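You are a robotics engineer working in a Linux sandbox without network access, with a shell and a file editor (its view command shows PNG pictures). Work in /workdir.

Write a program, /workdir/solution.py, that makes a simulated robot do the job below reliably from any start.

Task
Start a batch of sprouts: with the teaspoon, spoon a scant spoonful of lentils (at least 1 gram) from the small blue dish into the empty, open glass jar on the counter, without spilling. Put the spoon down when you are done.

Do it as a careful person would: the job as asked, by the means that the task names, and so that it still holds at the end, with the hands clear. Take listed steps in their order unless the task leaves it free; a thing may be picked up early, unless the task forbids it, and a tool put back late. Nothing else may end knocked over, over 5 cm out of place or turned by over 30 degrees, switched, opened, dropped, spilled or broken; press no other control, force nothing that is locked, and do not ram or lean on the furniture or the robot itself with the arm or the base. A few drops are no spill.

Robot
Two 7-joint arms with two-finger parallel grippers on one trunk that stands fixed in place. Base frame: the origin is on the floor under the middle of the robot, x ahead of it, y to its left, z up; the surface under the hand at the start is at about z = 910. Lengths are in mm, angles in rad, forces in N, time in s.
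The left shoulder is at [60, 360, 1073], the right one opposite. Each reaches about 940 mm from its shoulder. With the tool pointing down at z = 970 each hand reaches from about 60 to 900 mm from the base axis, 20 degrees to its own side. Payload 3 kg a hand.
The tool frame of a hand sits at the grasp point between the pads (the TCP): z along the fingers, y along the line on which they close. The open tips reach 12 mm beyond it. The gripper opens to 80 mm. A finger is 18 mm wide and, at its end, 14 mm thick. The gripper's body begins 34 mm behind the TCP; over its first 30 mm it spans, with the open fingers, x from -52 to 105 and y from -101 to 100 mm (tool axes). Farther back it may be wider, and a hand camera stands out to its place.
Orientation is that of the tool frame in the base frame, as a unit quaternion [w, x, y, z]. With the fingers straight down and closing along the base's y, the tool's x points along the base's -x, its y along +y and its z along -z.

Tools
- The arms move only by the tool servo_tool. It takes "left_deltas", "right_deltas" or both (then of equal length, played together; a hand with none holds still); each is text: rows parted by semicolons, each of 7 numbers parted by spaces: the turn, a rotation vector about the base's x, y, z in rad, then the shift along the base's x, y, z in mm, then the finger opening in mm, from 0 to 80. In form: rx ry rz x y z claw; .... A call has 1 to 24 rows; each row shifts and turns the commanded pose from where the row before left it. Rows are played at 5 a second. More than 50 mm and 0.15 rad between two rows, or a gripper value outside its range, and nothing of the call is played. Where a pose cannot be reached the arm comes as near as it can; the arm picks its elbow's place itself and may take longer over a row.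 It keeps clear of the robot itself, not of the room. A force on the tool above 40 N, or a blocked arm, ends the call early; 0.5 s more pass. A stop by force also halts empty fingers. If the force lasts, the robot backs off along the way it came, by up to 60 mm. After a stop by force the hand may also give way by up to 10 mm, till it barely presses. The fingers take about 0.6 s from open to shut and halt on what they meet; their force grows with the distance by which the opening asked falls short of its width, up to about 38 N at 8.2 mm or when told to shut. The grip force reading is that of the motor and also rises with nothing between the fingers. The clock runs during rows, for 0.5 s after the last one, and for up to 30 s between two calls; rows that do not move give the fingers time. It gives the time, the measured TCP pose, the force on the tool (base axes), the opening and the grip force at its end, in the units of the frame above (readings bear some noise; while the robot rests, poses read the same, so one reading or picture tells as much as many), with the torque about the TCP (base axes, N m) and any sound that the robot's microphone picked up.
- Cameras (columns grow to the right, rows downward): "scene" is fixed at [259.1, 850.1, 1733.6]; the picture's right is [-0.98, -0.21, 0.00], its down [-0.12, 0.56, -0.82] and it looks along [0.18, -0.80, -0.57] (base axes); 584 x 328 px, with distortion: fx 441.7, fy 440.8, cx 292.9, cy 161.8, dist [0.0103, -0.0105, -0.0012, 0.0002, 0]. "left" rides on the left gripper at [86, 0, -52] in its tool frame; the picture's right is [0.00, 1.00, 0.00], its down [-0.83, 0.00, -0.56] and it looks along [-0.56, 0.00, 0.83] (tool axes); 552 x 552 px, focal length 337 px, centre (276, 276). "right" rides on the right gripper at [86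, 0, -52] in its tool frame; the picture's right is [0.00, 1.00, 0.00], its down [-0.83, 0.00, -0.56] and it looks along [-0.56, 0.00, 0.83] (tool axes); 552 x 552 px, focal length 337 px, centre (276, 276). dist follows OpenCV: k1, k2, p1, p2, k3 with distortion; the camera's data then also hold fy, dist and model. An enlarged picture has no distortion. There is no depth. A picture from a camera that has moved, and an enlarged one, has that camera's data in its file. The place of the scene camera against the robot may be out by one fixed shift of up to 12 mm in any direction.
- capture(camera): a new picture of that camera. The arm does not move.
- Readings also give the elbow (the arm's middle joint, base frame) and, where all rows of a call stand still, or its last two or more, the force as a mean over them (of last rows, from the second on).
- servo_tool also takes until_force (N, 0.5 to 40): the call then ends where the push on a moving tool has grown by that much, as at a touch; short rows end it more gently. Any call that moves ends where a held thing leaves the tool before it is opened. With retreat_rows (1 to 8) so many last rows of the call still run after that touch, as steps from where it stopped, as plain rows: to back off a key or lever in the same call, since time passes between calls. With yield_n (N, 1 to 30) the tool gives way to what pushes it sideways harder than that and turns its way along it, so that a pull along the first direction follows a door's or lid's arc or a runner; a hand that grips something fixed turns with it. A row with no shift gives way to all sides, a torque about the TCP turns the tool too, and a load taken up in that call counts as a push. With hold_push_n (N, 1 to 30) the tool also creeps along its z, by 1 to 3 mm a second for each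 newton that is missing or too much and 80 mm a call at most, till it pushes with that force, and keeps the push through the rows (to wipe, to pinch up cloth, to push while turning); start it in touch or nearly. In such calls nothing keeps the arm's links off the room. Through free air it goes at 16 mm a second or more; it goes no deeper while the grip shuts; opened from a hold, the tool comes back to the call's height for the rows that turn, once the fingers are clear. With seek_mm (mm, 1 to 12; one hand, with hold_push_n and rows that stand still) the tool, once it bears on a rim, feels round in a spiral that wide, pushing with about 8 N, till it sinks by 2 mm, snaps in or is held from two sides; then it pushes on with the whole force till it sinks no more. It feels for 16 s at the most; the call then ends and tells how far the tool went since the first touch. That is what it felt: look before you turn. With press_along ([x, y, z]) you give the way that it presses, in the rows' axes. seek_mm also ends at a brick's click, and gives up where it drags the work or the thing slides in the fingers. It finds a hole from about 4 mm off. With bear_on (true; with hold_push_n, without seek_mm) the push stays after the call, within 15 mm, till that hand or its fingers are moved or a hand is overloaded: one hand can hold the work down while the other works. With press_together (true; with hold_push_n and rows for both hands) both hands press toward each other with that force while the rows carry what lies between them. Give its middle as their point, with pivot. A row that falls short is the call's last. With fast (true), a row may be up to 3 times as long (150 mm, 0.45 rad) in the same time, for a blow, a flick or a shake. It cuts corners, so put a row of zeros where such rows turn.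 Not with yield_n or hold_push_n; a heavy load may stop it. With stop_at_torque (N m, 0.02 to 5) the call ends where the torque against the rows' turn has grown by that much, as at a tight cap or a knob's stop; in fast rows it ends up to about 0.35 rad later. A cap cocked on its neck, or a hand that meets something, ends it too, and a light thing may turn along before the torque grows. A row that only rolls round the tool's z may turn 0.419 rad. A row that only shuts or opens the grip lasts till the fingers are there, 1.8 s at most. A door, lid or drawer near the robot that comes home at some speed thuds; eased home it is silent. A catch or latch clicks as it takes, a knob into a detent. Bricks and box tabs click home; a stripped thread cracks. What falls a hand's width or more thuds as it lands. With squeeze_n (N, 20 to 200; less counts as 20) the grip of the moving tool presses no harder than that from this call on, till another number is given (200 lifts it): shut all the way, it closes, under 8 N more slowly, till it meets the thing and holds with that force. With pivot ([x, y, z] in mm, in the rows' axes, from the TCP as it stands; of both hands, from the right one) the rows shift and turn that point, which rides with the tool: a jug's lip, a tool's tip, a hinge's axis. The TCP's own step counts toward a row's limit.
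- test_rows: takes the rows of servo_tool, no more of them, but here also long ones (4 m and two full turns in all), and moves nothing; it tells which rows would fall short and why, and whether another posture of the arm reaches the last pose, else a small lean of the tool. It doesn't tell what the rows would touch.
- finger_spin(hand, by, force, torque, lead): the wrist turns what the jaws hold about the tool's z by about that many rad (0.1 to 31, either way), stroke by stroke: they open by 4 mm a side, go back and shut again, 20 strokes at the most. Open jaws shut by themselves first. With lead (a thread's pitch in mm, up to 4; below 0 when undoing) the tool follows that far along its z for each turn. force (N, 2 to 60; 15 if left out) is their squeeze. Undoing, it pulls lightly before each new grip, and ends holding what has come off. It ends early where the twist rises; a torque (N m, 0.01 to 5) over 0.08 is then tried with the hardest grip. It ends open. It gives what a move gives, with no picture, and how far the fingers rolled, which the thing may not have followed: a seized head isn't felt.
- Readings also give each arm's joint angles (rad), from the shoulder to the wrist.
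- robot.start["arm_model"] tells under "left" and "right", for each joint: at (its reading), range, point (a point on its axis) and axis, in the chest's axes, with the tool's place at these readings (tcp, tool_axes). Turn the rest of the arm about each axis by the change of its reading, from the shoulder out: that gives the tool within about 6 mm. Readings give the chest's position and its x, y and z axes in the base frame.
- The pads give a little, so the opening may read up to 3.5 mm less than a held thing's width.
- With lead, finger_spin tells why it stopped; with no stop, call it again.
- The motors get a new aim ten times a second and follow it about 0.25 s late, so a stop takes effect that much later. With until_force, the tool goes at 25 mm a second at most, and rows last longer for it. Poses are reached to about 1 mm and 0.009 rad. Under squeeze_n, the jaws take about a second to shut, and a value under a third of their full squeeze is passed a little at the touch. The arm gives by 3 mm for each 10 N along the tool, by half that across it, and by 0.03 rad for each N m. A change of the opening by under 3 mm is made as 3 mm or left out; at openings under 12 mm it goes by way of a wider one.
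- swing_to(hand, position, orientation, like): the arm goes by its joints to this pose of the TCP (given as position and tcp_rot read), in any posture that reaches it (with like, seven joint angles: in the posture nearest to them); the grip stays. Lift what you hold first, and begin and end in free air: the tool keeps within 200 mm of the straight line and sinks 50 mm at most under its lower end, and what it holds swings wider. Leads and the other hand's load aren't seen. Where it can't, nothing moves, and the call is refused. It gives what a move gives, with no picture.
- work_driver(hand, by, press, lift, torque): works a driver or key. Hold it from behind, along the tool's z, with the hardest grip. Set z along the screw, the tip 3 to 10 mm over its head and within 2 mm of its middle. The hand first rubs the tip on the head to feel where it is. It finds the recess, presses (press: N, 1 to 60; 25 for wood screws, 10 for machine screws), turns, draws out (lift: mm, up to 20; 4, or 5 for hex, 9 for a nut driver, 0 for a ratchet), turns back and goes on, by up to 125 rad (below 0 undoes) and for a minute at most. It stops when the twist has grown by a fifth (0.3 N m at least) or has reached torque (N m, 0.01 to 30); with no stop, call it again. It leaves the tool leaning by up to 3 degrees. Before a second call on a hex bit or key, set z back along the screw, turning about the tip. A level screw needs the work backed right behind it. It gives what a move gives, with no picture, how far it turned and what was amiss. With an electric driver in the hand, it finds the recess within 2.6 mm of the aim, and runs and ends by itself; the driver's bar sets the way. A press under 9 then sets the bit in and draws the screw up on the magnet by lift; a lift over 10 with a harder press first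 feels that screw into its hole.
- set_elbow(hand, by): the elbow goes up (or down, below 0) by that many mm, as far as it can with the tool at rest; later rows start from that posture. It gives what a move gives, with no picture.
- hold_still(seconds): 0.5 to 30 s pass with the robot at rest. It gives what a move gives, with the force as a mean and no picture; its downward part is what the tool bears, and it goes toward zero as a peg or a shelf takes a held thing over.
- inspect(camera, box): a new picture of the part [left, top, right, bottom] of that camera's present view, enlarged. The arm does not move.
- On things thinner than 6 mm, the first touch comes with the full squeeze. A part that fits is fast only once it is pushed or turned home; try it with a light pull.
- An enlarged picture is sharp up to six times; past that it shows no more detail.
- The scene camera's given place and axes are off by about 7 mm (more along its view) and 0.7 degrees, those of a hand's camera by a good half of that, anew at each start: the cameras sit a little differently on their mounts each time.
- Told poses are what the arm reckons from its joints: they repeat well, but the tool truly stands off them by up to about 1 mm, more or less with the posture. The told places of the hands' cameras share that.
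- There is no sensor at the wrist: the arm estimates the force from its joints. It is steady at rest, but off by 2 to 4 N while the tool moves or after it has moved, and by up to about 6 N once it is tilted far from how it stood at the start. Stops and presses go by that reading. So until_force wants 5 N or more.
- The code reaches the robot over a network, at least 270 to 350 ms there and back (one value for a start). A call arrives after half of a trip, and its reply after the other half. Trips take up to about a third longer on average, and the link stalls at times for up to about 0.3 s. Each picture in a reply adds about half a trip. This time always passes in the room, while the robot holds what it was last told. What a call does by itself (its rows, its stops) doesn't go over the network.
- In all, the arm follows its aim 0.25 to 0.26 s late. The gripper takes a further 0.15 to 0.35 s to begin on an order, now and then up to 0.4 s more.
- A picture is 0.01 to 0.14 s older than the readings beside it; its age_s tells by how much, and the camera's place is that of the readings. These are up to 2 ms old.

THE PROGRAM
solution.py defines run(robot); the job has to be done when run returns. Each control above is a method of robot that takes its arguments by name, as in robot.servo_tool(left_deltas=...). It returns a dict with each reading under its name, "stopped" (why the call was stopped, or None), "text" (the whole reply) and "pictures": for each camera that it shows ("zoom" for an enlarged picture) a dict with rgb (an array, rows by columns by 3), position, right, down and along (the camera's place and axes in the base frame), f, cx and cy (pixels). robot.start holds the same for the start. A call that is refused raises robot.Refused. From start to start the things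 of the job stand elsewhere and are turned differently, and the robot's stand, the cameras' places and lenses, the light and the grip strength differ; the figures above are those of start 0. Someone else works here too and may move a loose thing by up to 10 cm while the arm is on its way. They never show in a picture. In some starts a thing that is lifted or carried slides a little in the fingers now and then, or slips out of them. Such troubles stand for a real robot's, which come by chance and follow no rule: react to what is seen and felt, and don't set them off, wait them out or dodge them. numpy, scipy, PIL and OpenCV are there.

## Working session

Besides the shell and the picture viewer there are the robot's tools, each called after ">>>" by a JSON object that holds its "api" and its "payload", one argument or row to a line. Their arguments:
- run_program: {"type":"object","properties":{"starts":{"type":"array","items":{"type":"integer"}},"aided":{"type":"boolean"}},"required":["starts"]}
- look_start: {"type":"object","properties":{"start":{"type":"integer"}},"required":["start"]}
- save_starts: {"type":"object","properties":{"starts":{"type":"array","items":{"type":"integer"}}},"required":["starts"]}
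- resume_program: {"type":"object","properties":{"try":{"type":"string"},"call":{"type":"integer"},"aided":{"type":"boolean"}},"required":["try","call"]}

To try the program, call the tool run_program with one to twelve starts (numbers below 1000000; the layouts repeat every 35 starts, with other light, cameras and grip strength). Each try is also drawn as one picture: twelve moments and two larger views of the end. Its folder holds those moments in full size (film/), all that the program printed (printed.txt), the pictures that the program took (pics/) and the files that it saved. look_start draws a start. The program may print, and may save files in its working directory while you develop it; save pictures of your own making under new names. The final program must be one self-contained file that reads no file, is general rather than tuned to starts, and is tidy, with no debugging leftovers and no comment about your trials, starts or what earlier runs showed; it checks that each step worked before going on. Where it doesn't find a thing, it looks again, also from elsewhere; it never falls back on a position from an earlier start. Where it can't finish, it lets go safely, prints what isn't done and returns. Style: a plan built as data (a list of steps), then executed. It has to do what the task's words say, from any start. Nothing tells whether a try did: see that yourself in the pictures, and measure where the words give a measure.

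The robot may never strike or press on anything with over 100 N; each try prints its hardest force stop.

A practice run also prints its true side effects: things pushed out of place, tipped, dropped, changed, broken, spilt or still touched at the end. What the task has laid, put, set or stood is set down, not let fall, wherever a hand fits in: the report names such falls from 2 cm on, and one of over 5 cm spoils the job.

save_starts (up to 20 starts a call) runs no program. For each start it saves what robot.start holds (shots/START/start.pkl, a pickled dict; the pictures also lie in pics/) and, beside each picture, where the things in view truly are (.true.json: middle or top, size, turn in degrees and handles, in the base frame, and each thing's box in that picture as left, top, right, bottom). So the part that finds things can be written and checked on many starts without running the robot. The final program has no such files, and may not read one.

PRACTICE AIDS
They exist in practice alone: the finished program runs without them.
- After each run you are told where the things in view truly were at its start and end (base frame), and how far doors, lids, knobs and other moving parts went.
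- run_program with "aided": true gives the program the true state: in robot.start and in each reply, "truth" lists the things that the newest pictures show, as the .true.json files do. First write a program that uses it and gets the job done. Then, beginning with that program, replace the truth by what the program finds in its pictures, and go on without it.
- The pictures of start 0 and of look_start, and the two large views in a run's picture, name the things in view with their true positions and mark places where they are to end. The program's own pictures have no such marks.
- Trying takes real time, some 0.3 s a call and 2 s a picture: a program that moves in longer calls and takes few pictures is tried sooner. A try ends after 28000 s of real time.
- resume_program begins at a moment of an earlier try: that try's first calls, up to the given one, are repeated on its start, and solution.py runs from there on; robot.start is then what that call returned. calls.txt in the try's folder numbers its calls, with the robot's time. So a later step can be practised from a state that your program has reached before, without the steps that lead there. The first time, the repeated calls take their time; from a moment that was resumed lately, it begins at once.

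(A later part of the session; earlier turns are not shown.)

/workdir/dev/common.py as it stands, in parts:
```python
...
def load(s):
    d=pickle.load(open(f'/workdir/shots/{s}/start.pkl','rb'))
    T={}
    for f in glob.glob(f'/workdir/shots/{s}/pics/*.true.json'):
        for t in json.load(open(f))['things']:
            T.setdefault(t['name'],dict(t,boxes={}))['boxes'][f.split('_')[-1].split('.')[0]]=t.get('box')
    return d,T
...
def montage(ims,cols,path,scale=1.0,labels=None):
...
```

View /tmp/m1.png

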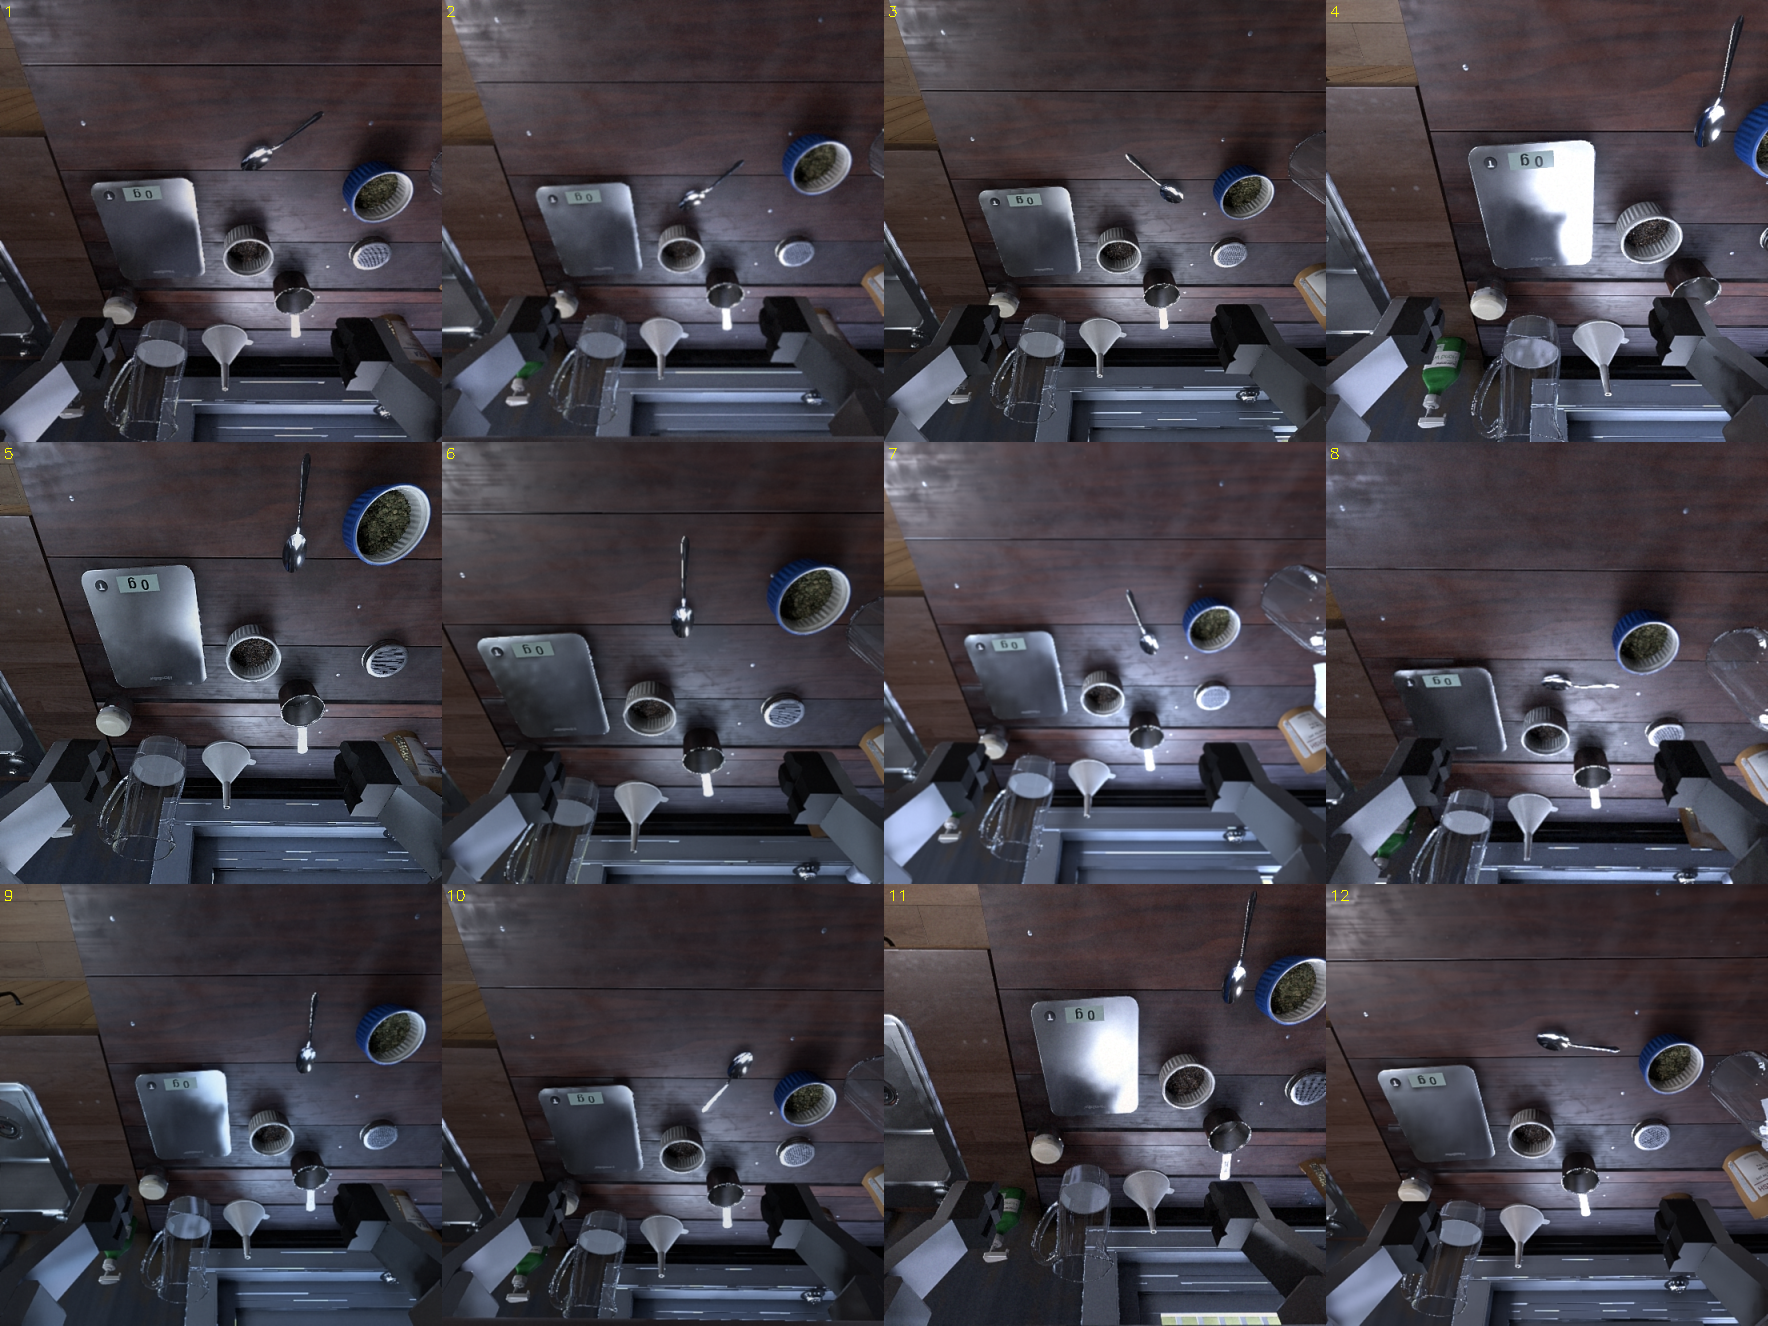

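View /tmp/m2.png

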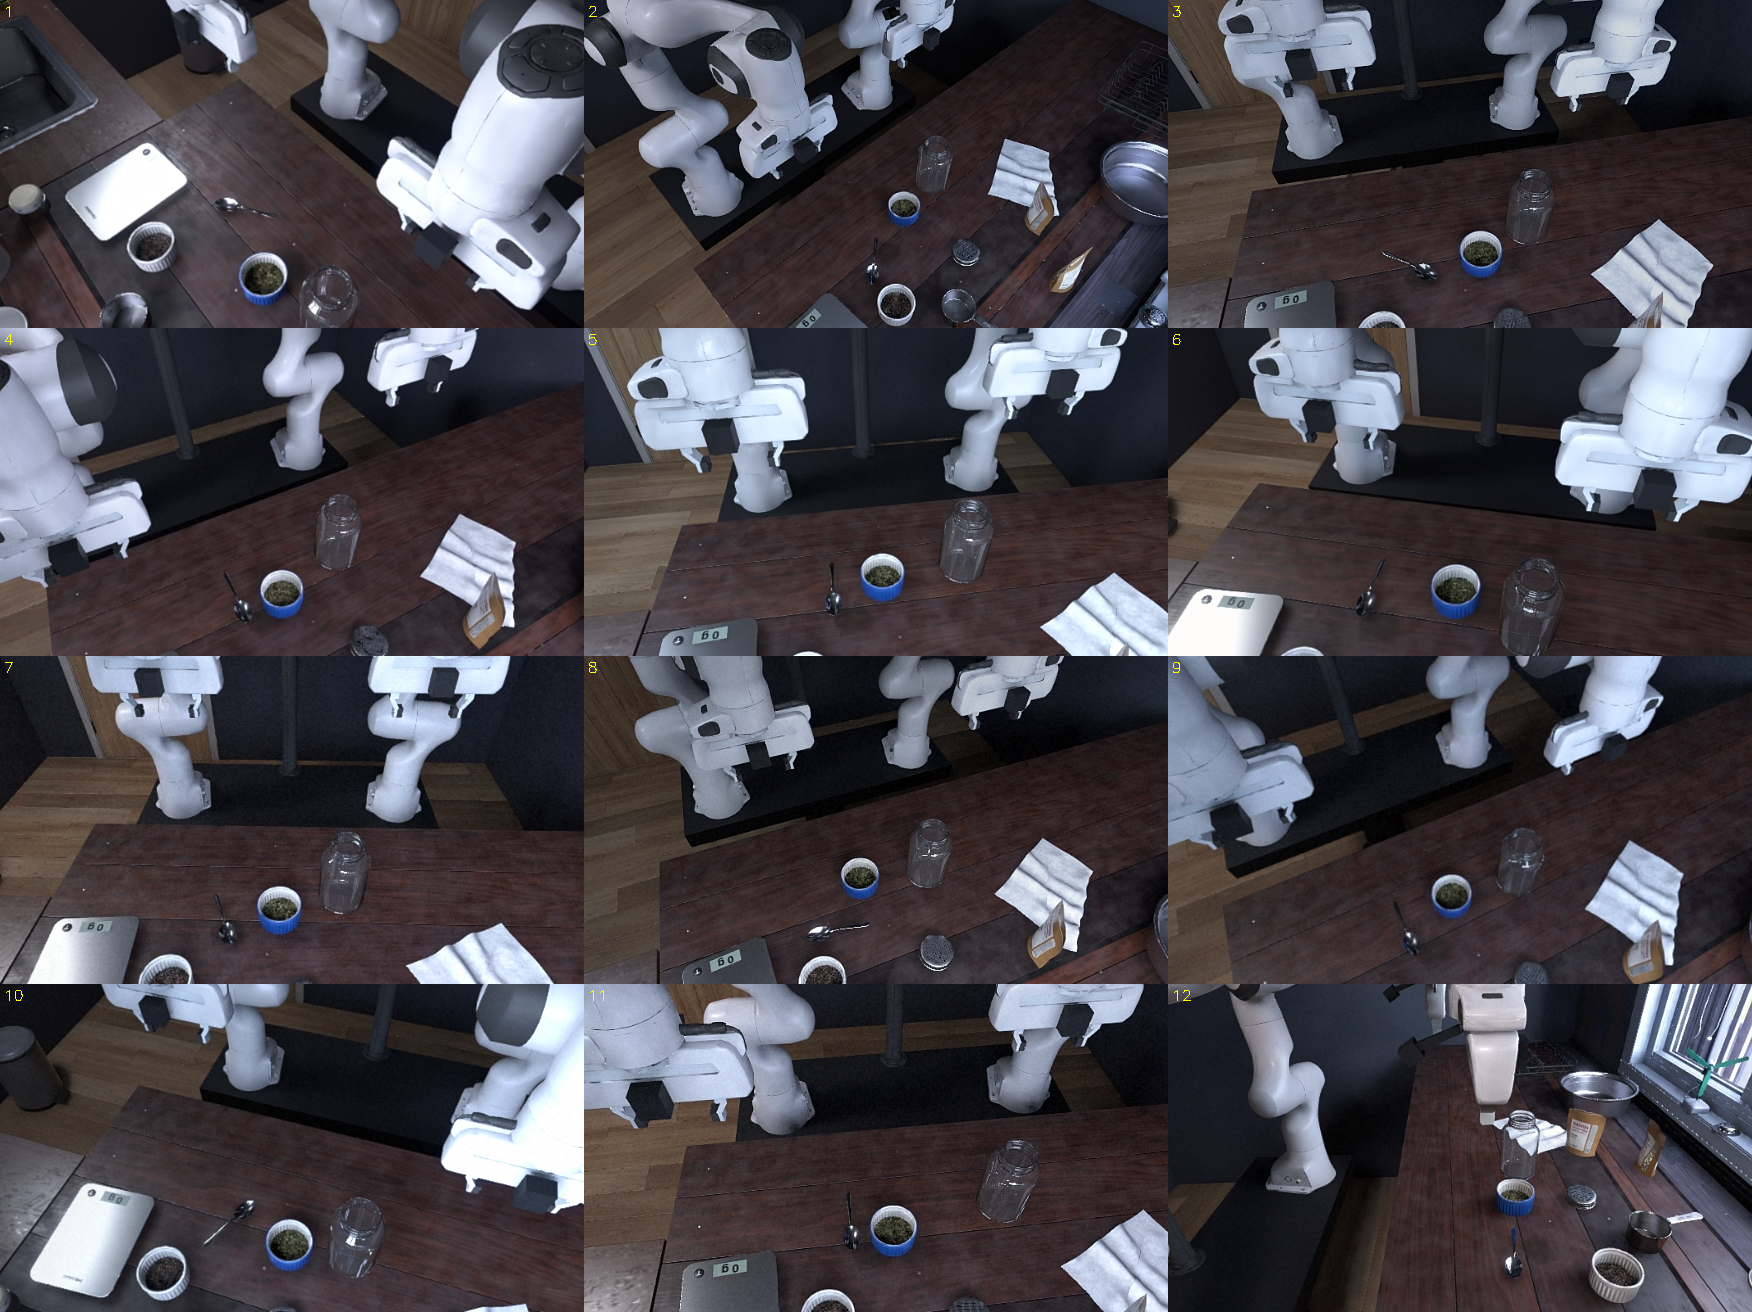

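```bash
cd /workdir; ls . dev; cat dev/common.py
```

```text
.:
dev
pics
shots
start0

dev:
common.py
import pickle, json, glob, numpy as np
def load(s):
    d=pickle.load(open(f'/workdir/shots/{s}/start.pkl','rb'))
    T={}
    for f in glob.glob(f'/workdir/shots/{s}/pics/*.true.json'):
        for t in json.load(open(f))['things']:
            T.setdefault(t['name'],dict(t,boxes={}))['boxes'][f.split('_')[-1].split('.')[0]]=t.get('box')
    return d,T
import cv2
def montage(ims,cols,path,scale=1.0,labels=None):
    ims=[np.ascontiguousarray(i) for i in ims]
    if scale!=1: ims=[cv2.resize(i,None,fx=scale,fy=scale,interpolation=cv2.INTER_AREA if scale<1 else cv2.INTER_CUBIC) for i in ims]
    h=max(i.shape[0] for i in ims); w=max(i.shape[1] for i in ims)
    rows=(len(ims)+cols-1)//cols
    M=np.zeros((rows*h,cols*w,3),np.uint8)
    for k,i in enumerate(ims):
        if i.ndim==2: i=np.dstack([i]*3)
        y,x=(k//cols)*h,(k%cols)*w
        M[y:y+i.shape[0],x:x+i.shape[1]]=i
        if labels: cv2.putText(M,str(labels[k]),(x+3,y+16),0,0.5,(255,255,0),1)
    cv2.imwrite(path,M[...,::-1])
```

```bash
cd /workdir/dev; cat > lib0.py <<'E'
import numpy as np, cv2, pickle, time
from scipy.spatial.transform import Rotation as Rot
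UP=np.array([0,0,1.0])
def unit(v):
    v=np.asarray(v,float); return v/np.linalg.norm(v)
def quat_to_mat(q): return Rot.from_quat([q[1],q[2],q[3],q[0]]).as_matrix()
def mat_to_quat(R):
    x,y,z,w=Rot.from_matrix(R).as_quat(); return [float(w),float(x),float(y),float(z)]
DOWN=np.diag([-1.0,1,-1])
def tool_rot(yaw,lean=0.0,roll=0.0):
    """yaw: heading of tool -x; lean>0: fingers point forward along heading"""
    return Rot.from_euler('ZYX',[yaw,-lean,roll]).as_matrix()@DOWN
CAM=np.array([86.0,0,-52]); CAM_TILT=np.arctan2(0.56,0.83)
def look_pose(target,yaw,off_vertical,dist):
    R=tool_rot(yaw,off_vertical-CAM_TILT)
    along=R@unit([-0.56,0,0.83])
    return np.asarray(target,float)-along*dist-R@CAM,R
class Arms:
    def __init__(s,robot):
        s.robot=robot; s.r=robot.start; s.grip={'left':80.0,'right':80.0}
    def pose(s,h): return np.array(s.r[h+'_position'],float),quat_to_mat(s.r[h+'_tcp_rot'])
    def rows(s,h,way,step=45.0,turn=0.13):
        p,R=s.pose(h); out=[]
        for q,Q in way:
            d=np.asarray(q)-p; w=Rot.from_matrix(Q@R.T).as_rotvec()
            n=max(1,int(np.ceil(max(np.linalg.norm(d)/step,np.linalg.norm(w)/turn))))
            out+=[np.r_[w/n,d/n,s.grip[h]]]*n
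            p,R=np.asarray(q),Q
        return out
    def play(s,h,rows,**kw):
        for i in range(0,len(rows),24):
            txt='; '.join(' '.join(f'{v:.5f}' for v in r) for r in rows[i:i+24])
            s.r=s.robot.servo_tool(**{h+'_deltas':txt},**kw)
            if s.r['stopped']:
                print('STOPPED',s.r['stopped']); break
        return s.r
    def go(s,h,p,R,step=45.0,turn=0.13,**kw):
        r=s.play(h,s.rows(h,[(p,R)],step,turn),**kw)
        q,Q=s.pose(h)
        print(f"t={r['clock']} go {h} {np.round(p,1)} err {np.round(q-p,1)} {np.round(Rot.from_matrix(Q@R.T).as_rotvec(),3)} F {r[h+'_ft_force']} open {r[h+'_opening']} pics {list(r.get('pictures',{}))}")
        return r
    def set_grip(s,h,w,**kw):
        s.grip[h]=w
        return s.play(h,[np.r_[0,0,0,0,0,0,w]],**kw)
def truth(r,name):
    T=r['truth']
    if isinstance(T,dict): T=T['things']
    for t in T:
        if t['name']==name: return t
E
cat > p1.py <<'E'
def run(robot):
    A=Arms(robot); D=np.radians
    print(robot.start['truth'])
    sp=truth(robot.start,'teaspoon'); di=truth(robot.start,'lentil dish'); ja=truth(robot.start,'mason jar')
    c=np.array(sp['centre']); yaw=D(sp['yaw'])
    r=A.go('left',np.array([450,420,1300.]),tool_rot(0))
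    print(r['text']); print(r.keys())
    r=A.go('right',*look_pose(c,0,D(10),220))
    r=robot.capture(camera='right'); print(r['text'],r.keys())
    r=robot.inspect(camera='right',box=[156,156,396,396]); print(r['text'],{k:(v if k!='rgb' else v.shape) for k,v in r['pictures']['zoom'].items()})
    d=np.array(di['centre'])
    A.go('right',*look_pose(d,0,D(15),260))
    r=robot.inspect(camera='right',box=[186,186,366,366])
    A.go('right',*look_pose(c,D(60),D(30),300))
    A.go('right',*look_pose(c,D(90),D(65),330))
    r=robot.inspect(camera='right',box=[186,186,366,366])
    robot.capture(camera='right')
    A.go('right',*look_pose(d,D(60),D(40),330))
    r=robot.inspect(camera='right',box=[206,206,346,346])
    j=np.array(ja['centre'])
    A.go('right',*look_pose(j,D(60),D(50),400))
    r=robot.inspect(camera='right',box=[176,176,376,376])
    A.go('right',*look_pose(j,D(40),D(10),380))
    r=robot.inspect(camera='right',box=[176,176,376,376])
E
cat lib0.py p1.py > ../solution.py
```

```text
(no output)
```

>>> {"api": "run_program", "payload": {
  "starts": [0],
  "aided": true
}}

```text
start 0: the program ran to its end; ended at 21 s after 16 calls; force stops 0; side effects: none; picture: runs/003_start0/film.png
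truly, at the start (base frame, mm): teaspoon middle [567.0, -215.0, 917.0], turned -2.0 degrees; lentil dish middle [543.0, -67.0, 933.0], turned 4.0 degrees; mason jar middle [527.0, 117.0, 996.0], turned 62.0 degrees; radish seed pouch middle [820.0, 214.0, 973.0]
truly, at the end (base frame, mm): teaspoon middle [567.0, -215.0, 917.0], turned -2.0 degrees; lentil dish middle [543.0, -67.0, 933.0], turned 4.0 degrees; mason jar middle [527.0, 117.0, 996.0], turned 62.0 degrees; mesh lid middle [750.0, 0.0, 919.0], turned -90.0 degrees
truly, parts that move: kitchen scale tare button slides from 0 (shut) to 2 (open) mm: -0 at the start, -0 to -0 on the way, -0 at the end; seed cupboard drawer slides from 0 (shut) to 475 (open) mm: 0 at the start, 0 to 0 on the way, 0 at the end; dial turns from 0 (shut) to 355 (open) degrees: 0 at the start, 0 to 0 on the way, 0 at the end
5  0.2  0.2] [-0.004  0.    -0.002] F [1.7, 0.1, 1.4] open 80.0 pics []
clock: 2.1
left_position: [449.5, 420.2, 1300.2]
left_tcp_rot: [0.0, 0.001, 1.0, -0.002]
left_ft_force: [1.7, 0.1, 1.4]
left_ft_torque: [0.01, 0.22, -0.02]
left_opening: 80.0
left_grasp_force: 0.0
left_joint angles: [0.103, -0.48, -0.185, 1.953, -0.08, 1.662, -0.07]
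left_elbow: [-12.0, 383.1, 1390.8]
right_position: [432.1, -286.3, 1309.3]
right_tcp_rot: [0.003, 0.002, 1.0, 0.002]
right_ft_force: [-0.4, -1.7, -1.5]
right_ft_torque: [0.23, -0.28, 0.07]
right_opening: 80.0
right_grasp_force: 0.0
right_joint angles: [0.089, -0.511, 0.073, 1.963, 0.038, 1.681, 0.161]
right_elbow: [-22.9, -361.0, 1388.9]
left joints allow a turn about the tool's z of: [5.061, -2.269]
chest position: [0.2, -0.2, 1073.0]
chest axes: [[1.0, 0.0001, -0.0001], [-0.0001, 1.0, 0.0002], [0.0001, -0.0002, 1.0]]
dict_keys(['stopped', 'text', 'clock', 'left_position', 'left_tcp_rot', 'left_ft_force', 'left_ft_torque', 'left_opening', 'left_grasp_force', 'left_joint angles', 'left_elbow', 'right_position', 'right_tcp_rot', 'right_ft_force', 'right_ft_torque', 'right_opening', 'right_grasp_force', 'right_joint angles', 'right_elbow', "left joints allow a turn about the tool's z of", 'chest position', 'chest axes', 'truth', 'pictures'])
t=4.3 go right [ 586.2 -215.  1051.2] err [-0.6  0.6  0.2] [-0.005  0.     0.005] F [0.9, -3.5, -2.0] open 80.0 pics []
taken dict_keys(['stopped', 'text', 'taken', 'truth', 'pictures'])
2.30 times; it has an f, cx and cy of its own {'position': array([ 528.7, -213.9, 1132.7]), 'right': array([-0.0025,  1.    , -0.0048]), 'down': array([0.9844, 0.0033, 0.1761]), 'along': array([ 0.1761, -0.0044, -0.9844]), 'f': 774.2, 'cx': 276.0, 'cy': 276.0, 'age_s': 0.043, 'rgb': (552, 552, 3)}
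t=6.8 go right [ 540.1  -67.  1107. ] err [-0.1  0.6  0.3] [ 0.002 -0.    -0.002] F [0.7, -2.3, -2.0] open 80.0 pics []
t=9.9 go right [ 533.1 -273.8 1118.9] err [ 0.1 -0.7 -0.1] [0.006 0.    0.007] F [2.3, 0.7, -3.9] open 80.0 pics []
t=12.2 go right [ 567.  -413.6 1056.2] err [-0.1  0.2  0.1] [-0.004 -0.003 -0.005] F [0.3, -2.8, -1.7] open 80.0 pics []
t=15.7 go right [ 482.4 -171.9 1143.1] err [-0.3  0.9 -0.2] [-0.     0.    -0.002] F [0.2, 0.4, -0.2] open 80.0 pics []
t=17.7 go right [ 422.3  -64.4 1226.8] err [-0.4 -0.6  0.1] [ 0.     0.006 -0.002] F [1.5, -0.3, -1.9] open 80.0 pics []
t=20.4 go right [ 520.4  111.5 1287.7] err [-22.6 -41.1 -14.8] [ 0.131 -0.104  0.08 ] F [1.6, 0.4, -0.9] open 80.0 pics []
```

```bash
cd /workdir; ls runs runs/003_start0 runs/003_start0/*/; cat runs/003_start0/calls.txt | cut -c1-200; cd dev; python3 -c "
from common import *
F=sorted(glob.glob('../runs/003_start0/pics/*zoom*.png'))
montage([cv2.imread(f)[...,::-1] for f in F],3,'/tmp/m1.png',1,[f[-14:] for f in F])
"
```

```text
runs:
003_start0

runs/003_start0:
calls.txt
film
film.png
pics
printed.txt
solution.py

runs/003_start0/film/:
00_0s.png
01_0s.png
02_5s.png
03_5s.png
04_5s.png
05_12s.png
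06_12s.png
07_18s.png
08_18s.png
09_18s.png
10_21s.png
11_21s.png

runs/003_start0/pics/:
000_left.json
000_left.png
000_right.json
000_right.png
000_scene.json
000_scene.png
003_right.json
003_right.png
004_zoom.json
004_zoom.png
007_zoom.json
007_zoom.png
011_zoom.json
011_zoom.png
012_right.json
012_right.png
014_zoom.json
014_zoom.png
017_zoom.json
017_zoom.png
019_zoom.json
019_zoom.png
1 2.1 s servo_tool
2 4.3 s servo_tool
3 4.6 s capture
4 5.1 s inspect
5 6.8 s servo_tool
6 7.1 s inspect
7 9.9 s servo_tool
8 12.2 s servo_tool
9 12.5 s inspect
10 13.0 s capture
11 15.7 s servo_tool
12 16.0 s inspect
13 17.7 s servo_tool
14 18.0 s inspect
15 20.4 s servo_tool
16 20.8 s inspect
```

View /tmp/m1.png

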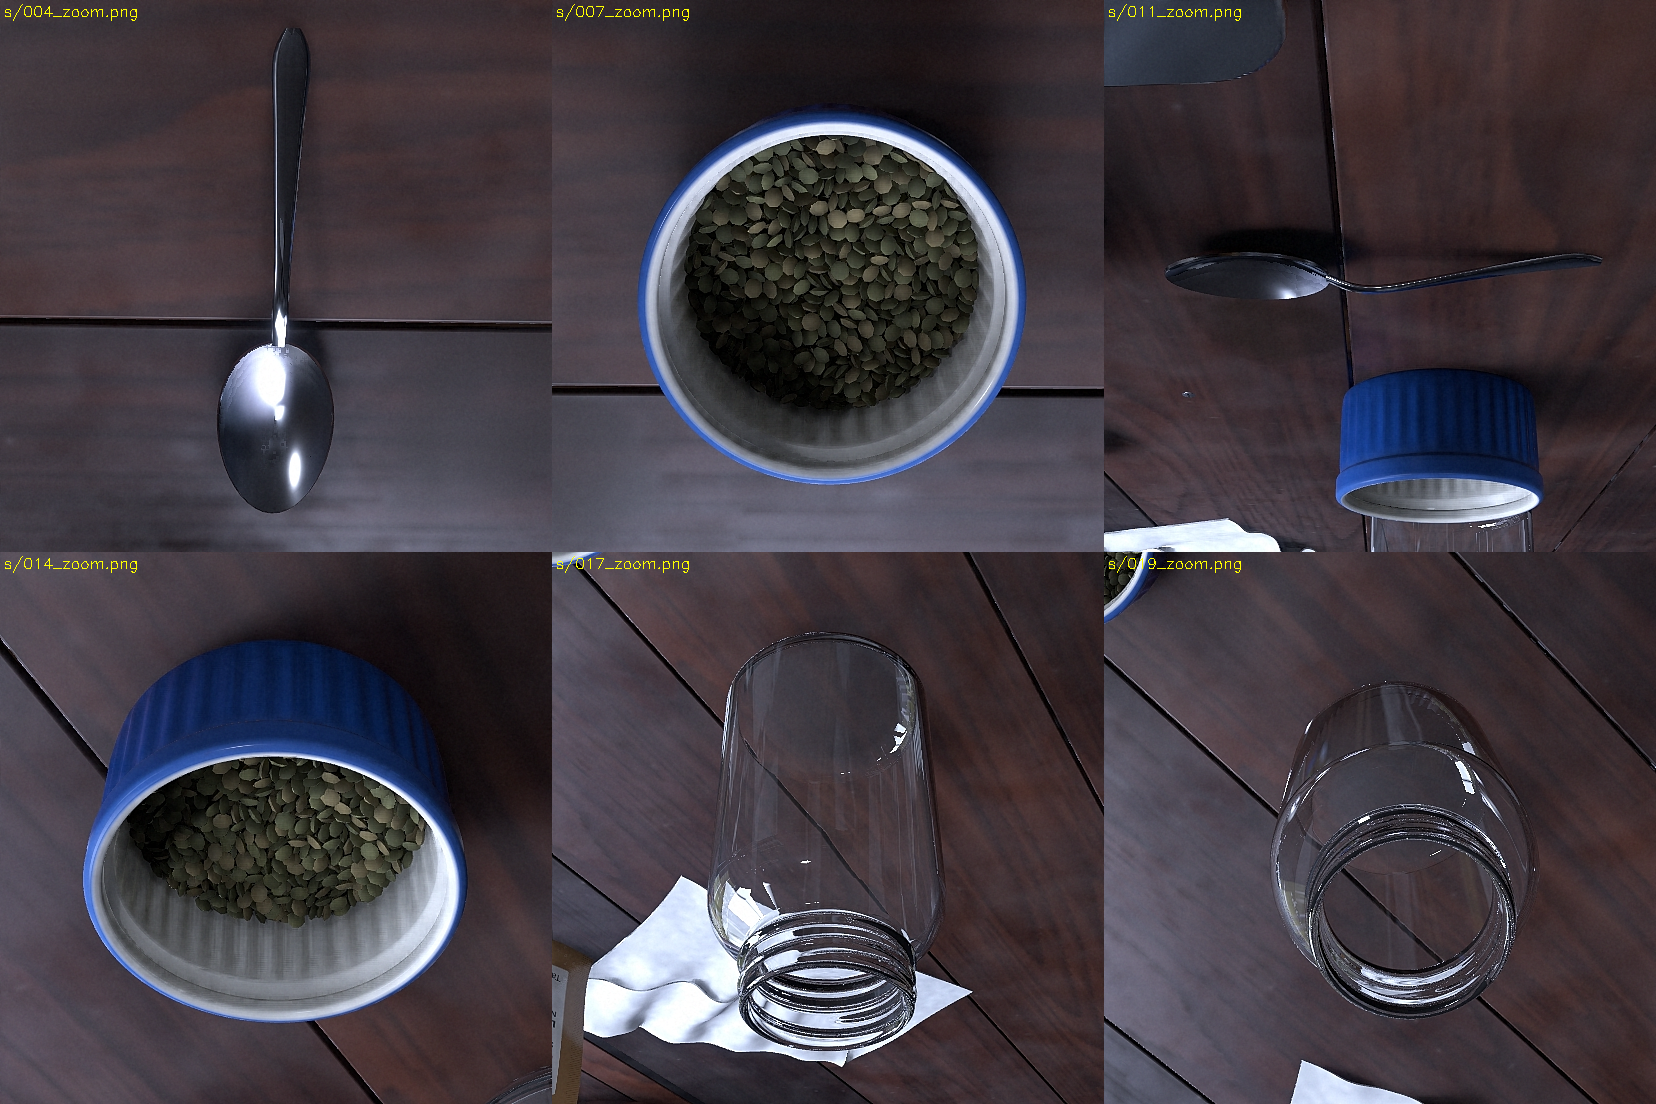

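```bash
cd /workdir/dev; cat >> common.py <<'E'
def pic(path):
    path=path.replace('.png','').replace('.json','')
    p=json.load(open(path+'.json'))
    for k in ('position','right','down','along'): p[k]=np.array(p[k],float)
    p['rgb']=np.ascontiguousarray(cv2.imread(path+'.png')[...,::-1]); return p
def proj(p,P):
    d=np.asarray(P,float)-p['position']; z=d@p['along']
    return np.stack([p['cx']+p['f']*(d@p['right'])/z-0.5,p['cy']+p.get('fy',p['f'])*(d@p['down'])/z-0.5],-1)
def ortho(p,o,ex,ey,xr,yr,s):
    x=np.arange(xr[0],xr[1],1/s); y=np.arange(yr[1],yr[0],-1/s)
    P=np.asarray(o,float)+x[None,:,None]*np.asarray(ex,float)+y[:,None,None]*np.asarray(ey,float)
    uv=proj(p,P).astype(np.float32)
    return cv2.remap(p['rgb'],uv[...,0],uv[...,1],cv2.INTER_CUBIC)
def gam(im,g=0.6): return (255*(im/255.)**g).astype(np.uint8)
def grid(im,xr,yr,s,step=10):
    im=im.copy(); o=im.copy()
    for x in range(int(np.ceil(xr[0]/step))*step,xr[1],step):
        u=int(round((x-xr[0])*s)); cv2.line(o,(u,0),(u,im.shape[0]),(0,255,0),1); cv2.putText(im,str(x),(u+2,12),0,0.4,(255,255,0),1);cv2.putText(o,str(x),(u+2,12),0,0.4,(255,255,0),1)
    for y in range(int(np.ceil(yr[0]/step))*step,yr[1],step):
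        v=int(round((yr[1]-y)*s)); cv2.line(o,(0,v),(im.shape[1],v),(0,255,0),1); cv2.putText(im,str(y),(2,v-2),0,0.4,(255,255,0),1);cv2.putText(o,str(y),(2,v-2),0,0.4,(255,255,0),1)
    return cv2.addWeighted(im,0.7,o,0.3,0)
E
python3 -c "
from common import *
R='../runs/003_start0/pics/'
a=np.radians(-2); ex=[np.cos(a),np.sin(a),0]; ey=[-np.sin(a),np.cos(a),0]
xr=(-80,80);s=9
A=grid(gam(ortho(pic(R+'004_zoom'),[567,-215,918],ex,ey,xr,(-22,22),s)),xr,(-22,22),s)
B=grid(gam(ortho(pic(R+'011_zoom'),[567,-215,910],ex,[0,0,1],xr,(-12,28),s)),xr,(-12,28),s)
montage([A,B],1,'/tmp/m1.png')
p,q=pic(R+'007_zoom'),pic(R+'014_zoom')
for z in range(918,945):
    I=[cv2.cvtColor(ortho(k,[543,-67,z],[1,0,0],[0,1,0],(-10,22),(-5,25),4),7).astype(np.float32) for k in (p,q)]
    m=cv2.matchTemplate(I[0],I[1][20:-20,20:-20],cv2.TM_CCOEFF_NORMED); _,v,_,l=cv2.minMaxLoc(m); print(z,round(v,2),(np.array(l)-20)/4)
r=(-55,55)
montage([grid(gam(ortho(p,[543,-67,956],[1,0,0],[0,1,0],r,r,6)),r,r,6),grid(gam(ortho(pic(R+'019_zoom'),[527,117,1082],[1,0,0],[0,1,0],r,r,6)),r,r,6)],2,'/tmp/m2.png')
"
```

```text
918 0.12 [-0.75  1.  ]
919 0.26 [0.25 5.  ]
920 0.5 [0.25 5.  ]
921 0.62 [0.25 5.  ]
922 0.6 [0.25 4.5 ]
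923 0.63 [0.5  3.75]
924 0.62 [0.75 3.  ]
925 0.61 [0.75 2.25]
926 0.61 [1.  1.5]
927 0.6 [1.25 0.5 ]
928 0.61 [1.25 0.  ]
929 0.63 [ 1.5  -0.75]
930 0.61 [ 1.75 -1.5 ]
931 0.61 [ 1.75 -2.25]
932 0.59 [ 2. -3.]
933 0.58 [ 2.  -3.5]
934 0.58 [ 2.25 -4.25]
935 0.57 [ 2.25 -4.75]
936 0.49 [ 2.5 -5. ]
937 0.27 [ 2.5 -5. ]
938 0.15 [ 2.75 -5.  ]
939 0.11 [-1.25 -1.  ]
940 0.11 [1.25 5.  ]
941 0.11 [1.5  4.75]
942 0.12 [0.5 4. ]
943 0.11 [0.5  3.25]
944 0.1 [ 5.  -4.5]
```

View /tmp/m1.png

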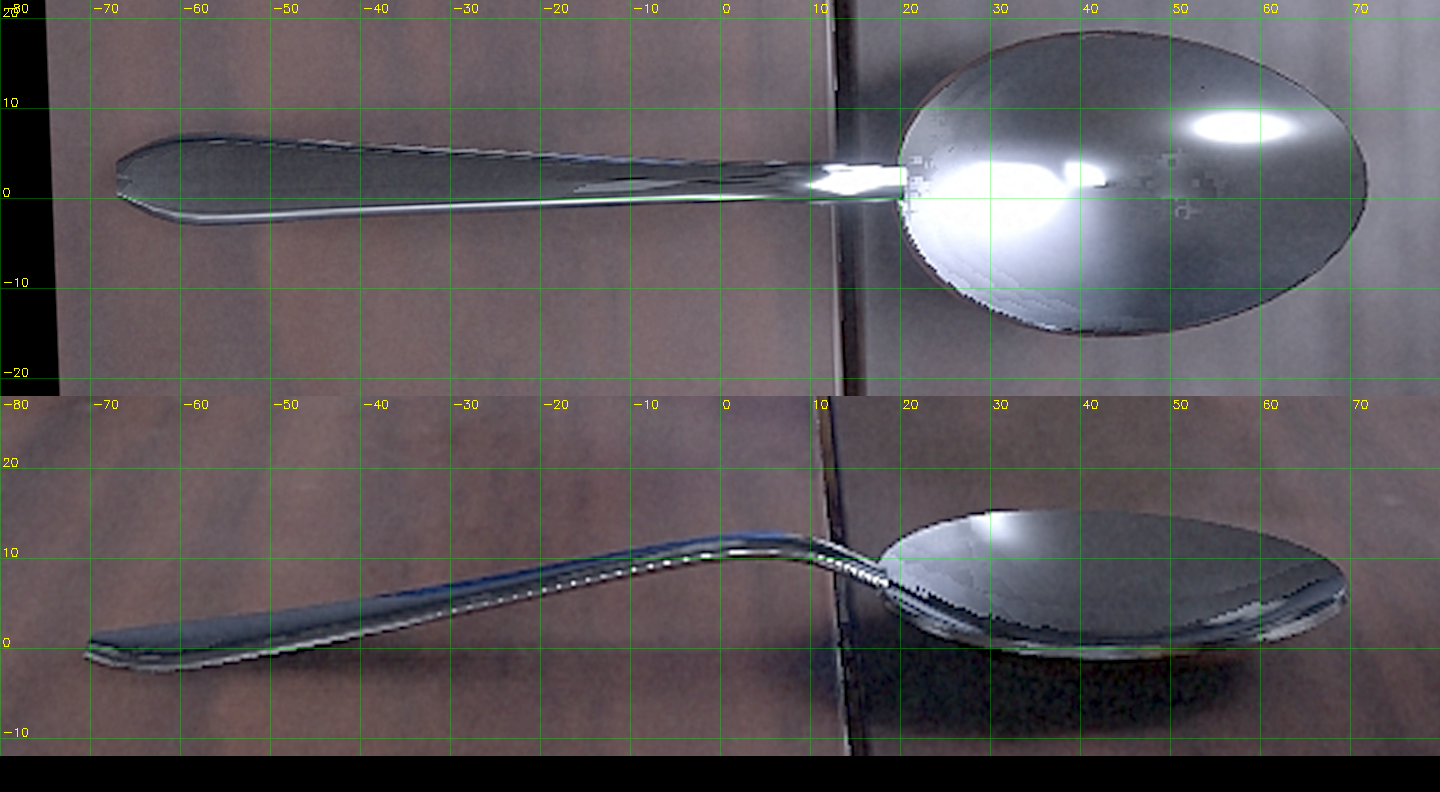

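View /tmp/m2.png

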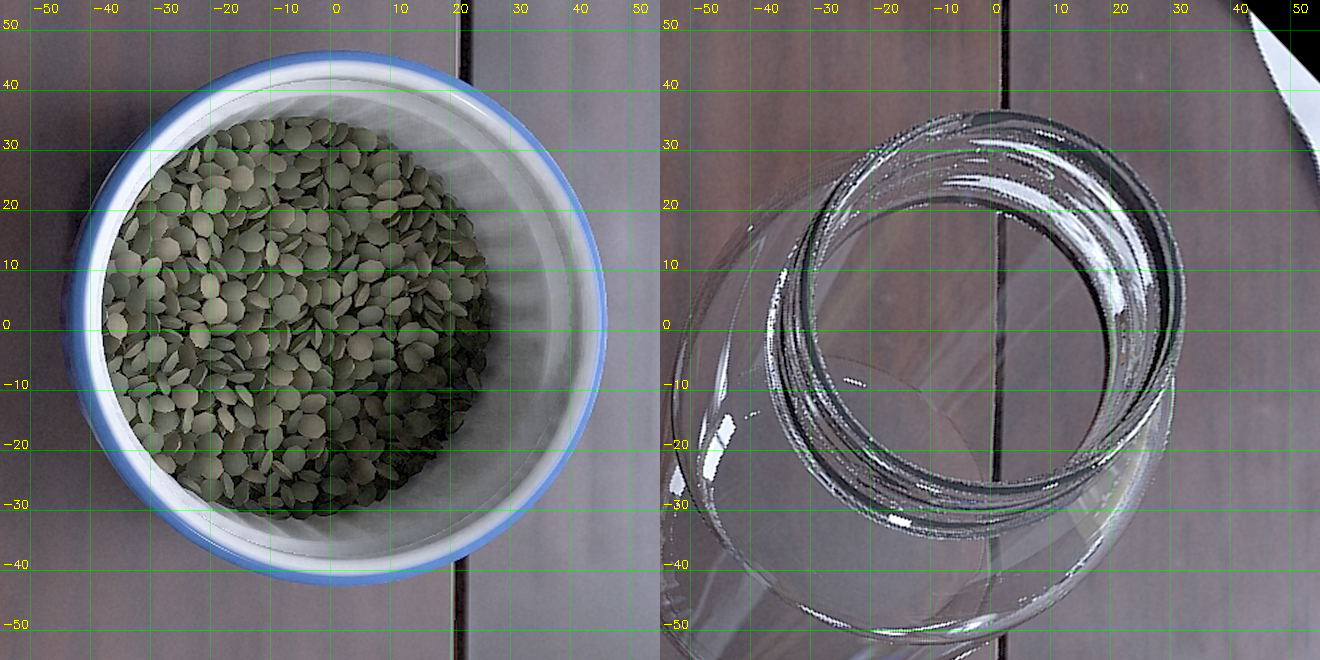

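```bash
cd /workdir/dev
head -c 900 ../runs/003_start0/printed.txt
cat > p2.py <<'E'
D=np.radians
def T(p,R):
    M=np.eye(4); M[:3,:3]=R; M[:3,3]=p; return M
def grasp(a,s,clear=1.0):
    R=np.array([[np.cos(a),0,np.sin(a)],[0,-1,0],[np.sin(a),0,-np.cos(a)]])
    return T([s,0,clear+9*abs(np.sin(a))+12*np.cos(a)],R)
TIP=np.array([70,0,7.5])
def spoon_at(point,where,yaw,pitch,roll=0):
    R=Rot.from_euler('ZYX',[yaw,pitch,roll]).as_matrix(); return T(np.asarray(where)-R@point,R)
def run(robot):
    A=Arms(robot)
    sp=truth(robot.start,'teaspoon'); di=truth(robot.start,'lentil dish'); ja=truth(robot.start,'mason jar')
    c=np.array(sp['centre']); c[2]=910; yaw=D(sp['yaw']); d=np.array(di['centre']); d[2]=910; j=np.array(ja['centre']); j[2]=1082
    def go(M,**k):
        r=A.go('right',M[:3,3],M[:3,:3],**k); return r
    def show(tag,left=True):
        r=robot.capture(camera='right'); print(tag,[{k:v for k,v in (truth(r,n) or {}).items() if k not in('box','size')} for n in ('teaspoon','lentil dish','mason jar')])
        if left: robot.inspect(camera='left',box=[206,206,346,346])
    S=spoon_at(np.zeros(3),c,yaw,0); G=grasp(D(40),-30)
    lift=lambda M,h:T([0,0,h],np.eye(3))@M
    A.go('left',*look_pose(c+[0,0,20],D(-70),D(35),520))
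    p,R=A.pose('right')
    print(robot.test_rows(right_deltas='0 0 1.5 0 0 0 80; 0 0 1.5 0 0 0 80; 0 0 1 0 0 0 80; 0 0 1 0 0 0 80;0 0 1 0 0 0 80'))
    A.go('right',np.array([450,-200,1250.]),tool_rot(D(90)))
    A.grip['right']=30
    go(lift(S@G,120)); show('above',False)
    go(lift(S@G,15)); show('near')
    go(lift(S@G,-6),step=2,until_force=6)
    p,R=A.pose('right'); print('touch',p, (S@G)[:3,3])
    A.go('right',p+[0,0,1.5],R)
    r=A.set_grip('right',0); print(r['text']); show('closed')
    H=T(*A.pose('right')); G=np.linalg.inv(S)@H; print(G)
    go(lift(H,100),step=20); show('lifted')
    A.go('left',*look_pose(d+[0,0,30],D(-50),D(30),480))
    hd=D(30); e=np.array([np.cos(hd),np.sin(hd),0])
    W=lambda x,z,pitch:spoon_at(TIP,d+e*x+UP*z,hd,D(pitch))@G
    go(W(-5,70,50)); show('over dish')
    go(W(-5,25,50),step=10)
    for x,z,pi in [(-3,10,50),(12,9,42),(28,9,34),(31,16,28),(32,30,18),(32,60,0)]:
        go(W(x,z,pi),step=4,turn=0.03); show(f'scoop {x} {z} {pi}')
    go(W(32,220,0),step=20); show('up',False)
E
cat lib0.py p2.py > ../solution.py
```

```text
[{'name': 'teaspoon', 'centre': [567.0, -215.0, 917.0], 'size': [140.0, 34.0, 14.0], 'yaw': -2.0, 'tilt': 0, 'foot_top_z': [910.0, 924.0], 'handles': [[547.0, -214.0, 919.0]]}, {'name': 'lentil dish', 'centre': [543.0, -67.0, 933.0], 'size': [90.0, 88.0, 46.0], 'yaw': 4.0, 'tilt': 0, 'foot_top_z': [910.0, 956.0]}, {'name': 'mason jar', 'centre': [527.0, 117.0, 996.0], 'size': [98.0, 98.0, 172.0], 'yaw': 62.0, 'tilt': 0, 'foot_top_z': [910.0, 1082.0]}, {'name': 'radish seed pouch', 'centre': [820.0, 214.0, 973.0], 'corners': [[857.0, 186.0, 1016.0], [784.0, 243.0, 1028.0], [784.0, 243.0, 1016.0], [857.0, 185.0, 1038.0]], 'top_z': 1041.0}]
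t=2.1 go left [ 450.  420. 1300.] err [-0.5  0.2  0.2] [-0.004  0.    -0.002] F [1.7, 0.1, 1.4] open 80.0 pics []
clock: 2.1
left_position: [449.5, 420.2, 1300.2]
left_tcp_rot: [0.0, 0.001, 1.0, -0.002]
left_ft_force: [1.7, 0.1, 1.4]
left_ft_torque: [0.0
```

>>> {"api": "run_program", "payload": {
  "starts": [22],
  "aided": true
}}

```text
start 22: the program ran to its end; ended at 52 s after 41 calls; force stops 0; side effects: none; picture: runs/004_start22/film.png
truly, at the start (base frame, mm): teaspoon middle [530.0, -90.0, 917.0], turned 0.0 degrees; lentil dish middle [619.0, 5.0, 933.0], turned 46.0 degrees; mason jar middle [541.0, 196.0, 996.0], turned -43.0 degrees; radish seed dish middle [730.0, -140.0, 933.0], turned -90.0 degrees; kitchen scale tare button middle [618.0, -371.0, 929.0], slid to -0.0 (shut 0.0, open 2.0)
truly, at the end (base frame, mm): teaspoon middle [506.0, -90.0, 917.0], turned 0.0 degrees; lentil dish middle [619.0, 5.0, 933.0], turned 46.0 degrees; mason jar middle [541.0, 196.0, 996.0], turned -43.0 degrees; radish seed dish middle [730.0, -140.0, 933.0], turned -90.0 degrees; mesh lid middle [750.0, 100.0, 919.0], turned -90.0 degrees; measuring cup middle [880.0, -35.0, 936.0], turned 10.0 degrees; kitchen scale middle [700.0, -310.0, 919.0], turned -86.0 degrees
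truly, parts that move: kitchen scale tare button slides from 0 (shut) to 2 (open) mm: -0 at the start, -0 to -0 on the way, -0 at the end
[910.0, 1082.0]}]
t=37.3 go right [575.4 -20.4 982.3] err [-0.  -0.2  0.7] [-0.004  0.001 -0.   ] F [-1.7, 0.0, 0.6] open 0.0 pics []
scoop 28 9 34 [{'name': 'teaspoon', 'centre': [506.0, -90.0, 917.0], 'yaw': 0.0, 'tilt': 0, 'foot_top_z': [910.0, 924.0], 'handles': [[486.0, -90.0, 919.0]]}, {'name': 'lentil dish', 'centre': [619.0, 5.0, 933.0], 'yaw': 46.0, 'tilt': 0, 'foot_top_z': [910.0, 956.0]}, {'name': 'mason jar', 'centre': [541.0, 196.0, 996.0], 'yaw': -43.0, 'tilt': 0, 'foot_top_z': [910.0, 1082.0]}]
t=40.2 go right [572.7 -22.  980.7] err [-0.5  0.2 -0.1] [ 0.009 -0.003  0.001] F [-0.5, 0.6, -0.4] open 0.0 pics []
scoop 31 16 28 [{'name': 'teaspoon', 'centre': [506.0, -90.0, 917.0], 'yaw': 0.0, 'tilt': 0, 'foot_top_z': [910.0, 924.0], 'handles': [[486.0, -90.0, 919.0]]}, {'name': 'lentil dish', 'centre': [619.0, 5.0, 933.0], 'yaw': 46.0, 'tilt': 0, 'foot_top_z': [910.0, 956.0]}, {'name': 'mason jar', 'centre': [541.0, 196.0, 996.0], 'yaw': -43.0, 'tilt': 0, 'foot_top_z': [910.0, 1082.0]}]
t=43.4 go right [566.4 -25.6 979.2] err [-0.   0.4 -0.1] [-0.002  0.001 -0.   ] F [-0.6, 0.4, 0.4] open 0.0 pics []
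scoop 32 30 18 [{'name': 'teaspoon', 'centre': [506.0, -90.0, 917.0], 'yaw': 0.0, 'tilt': 0, 'foot_top_z': [910.0, 924.0], 'handles': [[486.0, -90.0, 919.0]]}, {'name': 'lentil dish', 'centre': [619.0, 5.0, 933.0], 'yaw': 46.0, 'tilt': 0, 'foot_top_z': [910.0, 956.0]}, {'name': 'mason jar', 'centre': [541.0, 196.0, 996.0], 'yaw': -43.0, 'tilt': 0, 'foot_top_z': [910.0, 1082.0]}]
t=47.5 go right [559.9 -29.4 978.6] err [ 0.  -0.   0.4] [ 0.002  0.003 -0.   ] F [0.4, -0.3, 0.7] open 0.0 pics []
scoop 32 60 0 [{'name': 'teaspoon', 'centre': [506.0, -90.0, 917.0], 'yaw': 0.0, 'tilt': 0, 'foot_top_z': [910.0, 924.0], 'handles': [[486.0, -90.0, 919.0]]}, {'name': 'lentil dish', 'centre': [619.0, 5.0, 933.0], 'yaw': 46.0, 'tilt': 0, 'foot_top_z': [910.0, 956.0]}, {'name': 'mason jar', 'centre': [541.0, 196.0, 996.0], 'yaw': -43.0, 'tilt': 0, 'foot_top_z': [910.0, 1082.0]}]
t=51.1 go right [ 559.9  -29.4 1138.6] err [-0.1 -0.8 -0.2] [ 0.     0.002 -0.003] F [-0.4, -0.1, -1.9] open 0.0 pics []
up [{'name': 'teaspoon', 'centre': [506.0, -90.0, 917.0], 'yaw': 0.0, 'tilt': 0, 'foot_top_z': [910.0, 924.0], 'handles': [[486.0, -90.0, 919.0]]}, {'name': 'lentil dish', 'centre': [619.0, 5.0, 933.0], 'yaw': 46.0, 'tilt': 0, 'foot_top_z': [910.0, 956.0]}, {'name': 'mason jar', 'centre': [541.0, 196.0, 996.0], 'yaw': -43.0, 'tilt': 0, 'foot_top_z': [910.0, 1082.0]}]
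```

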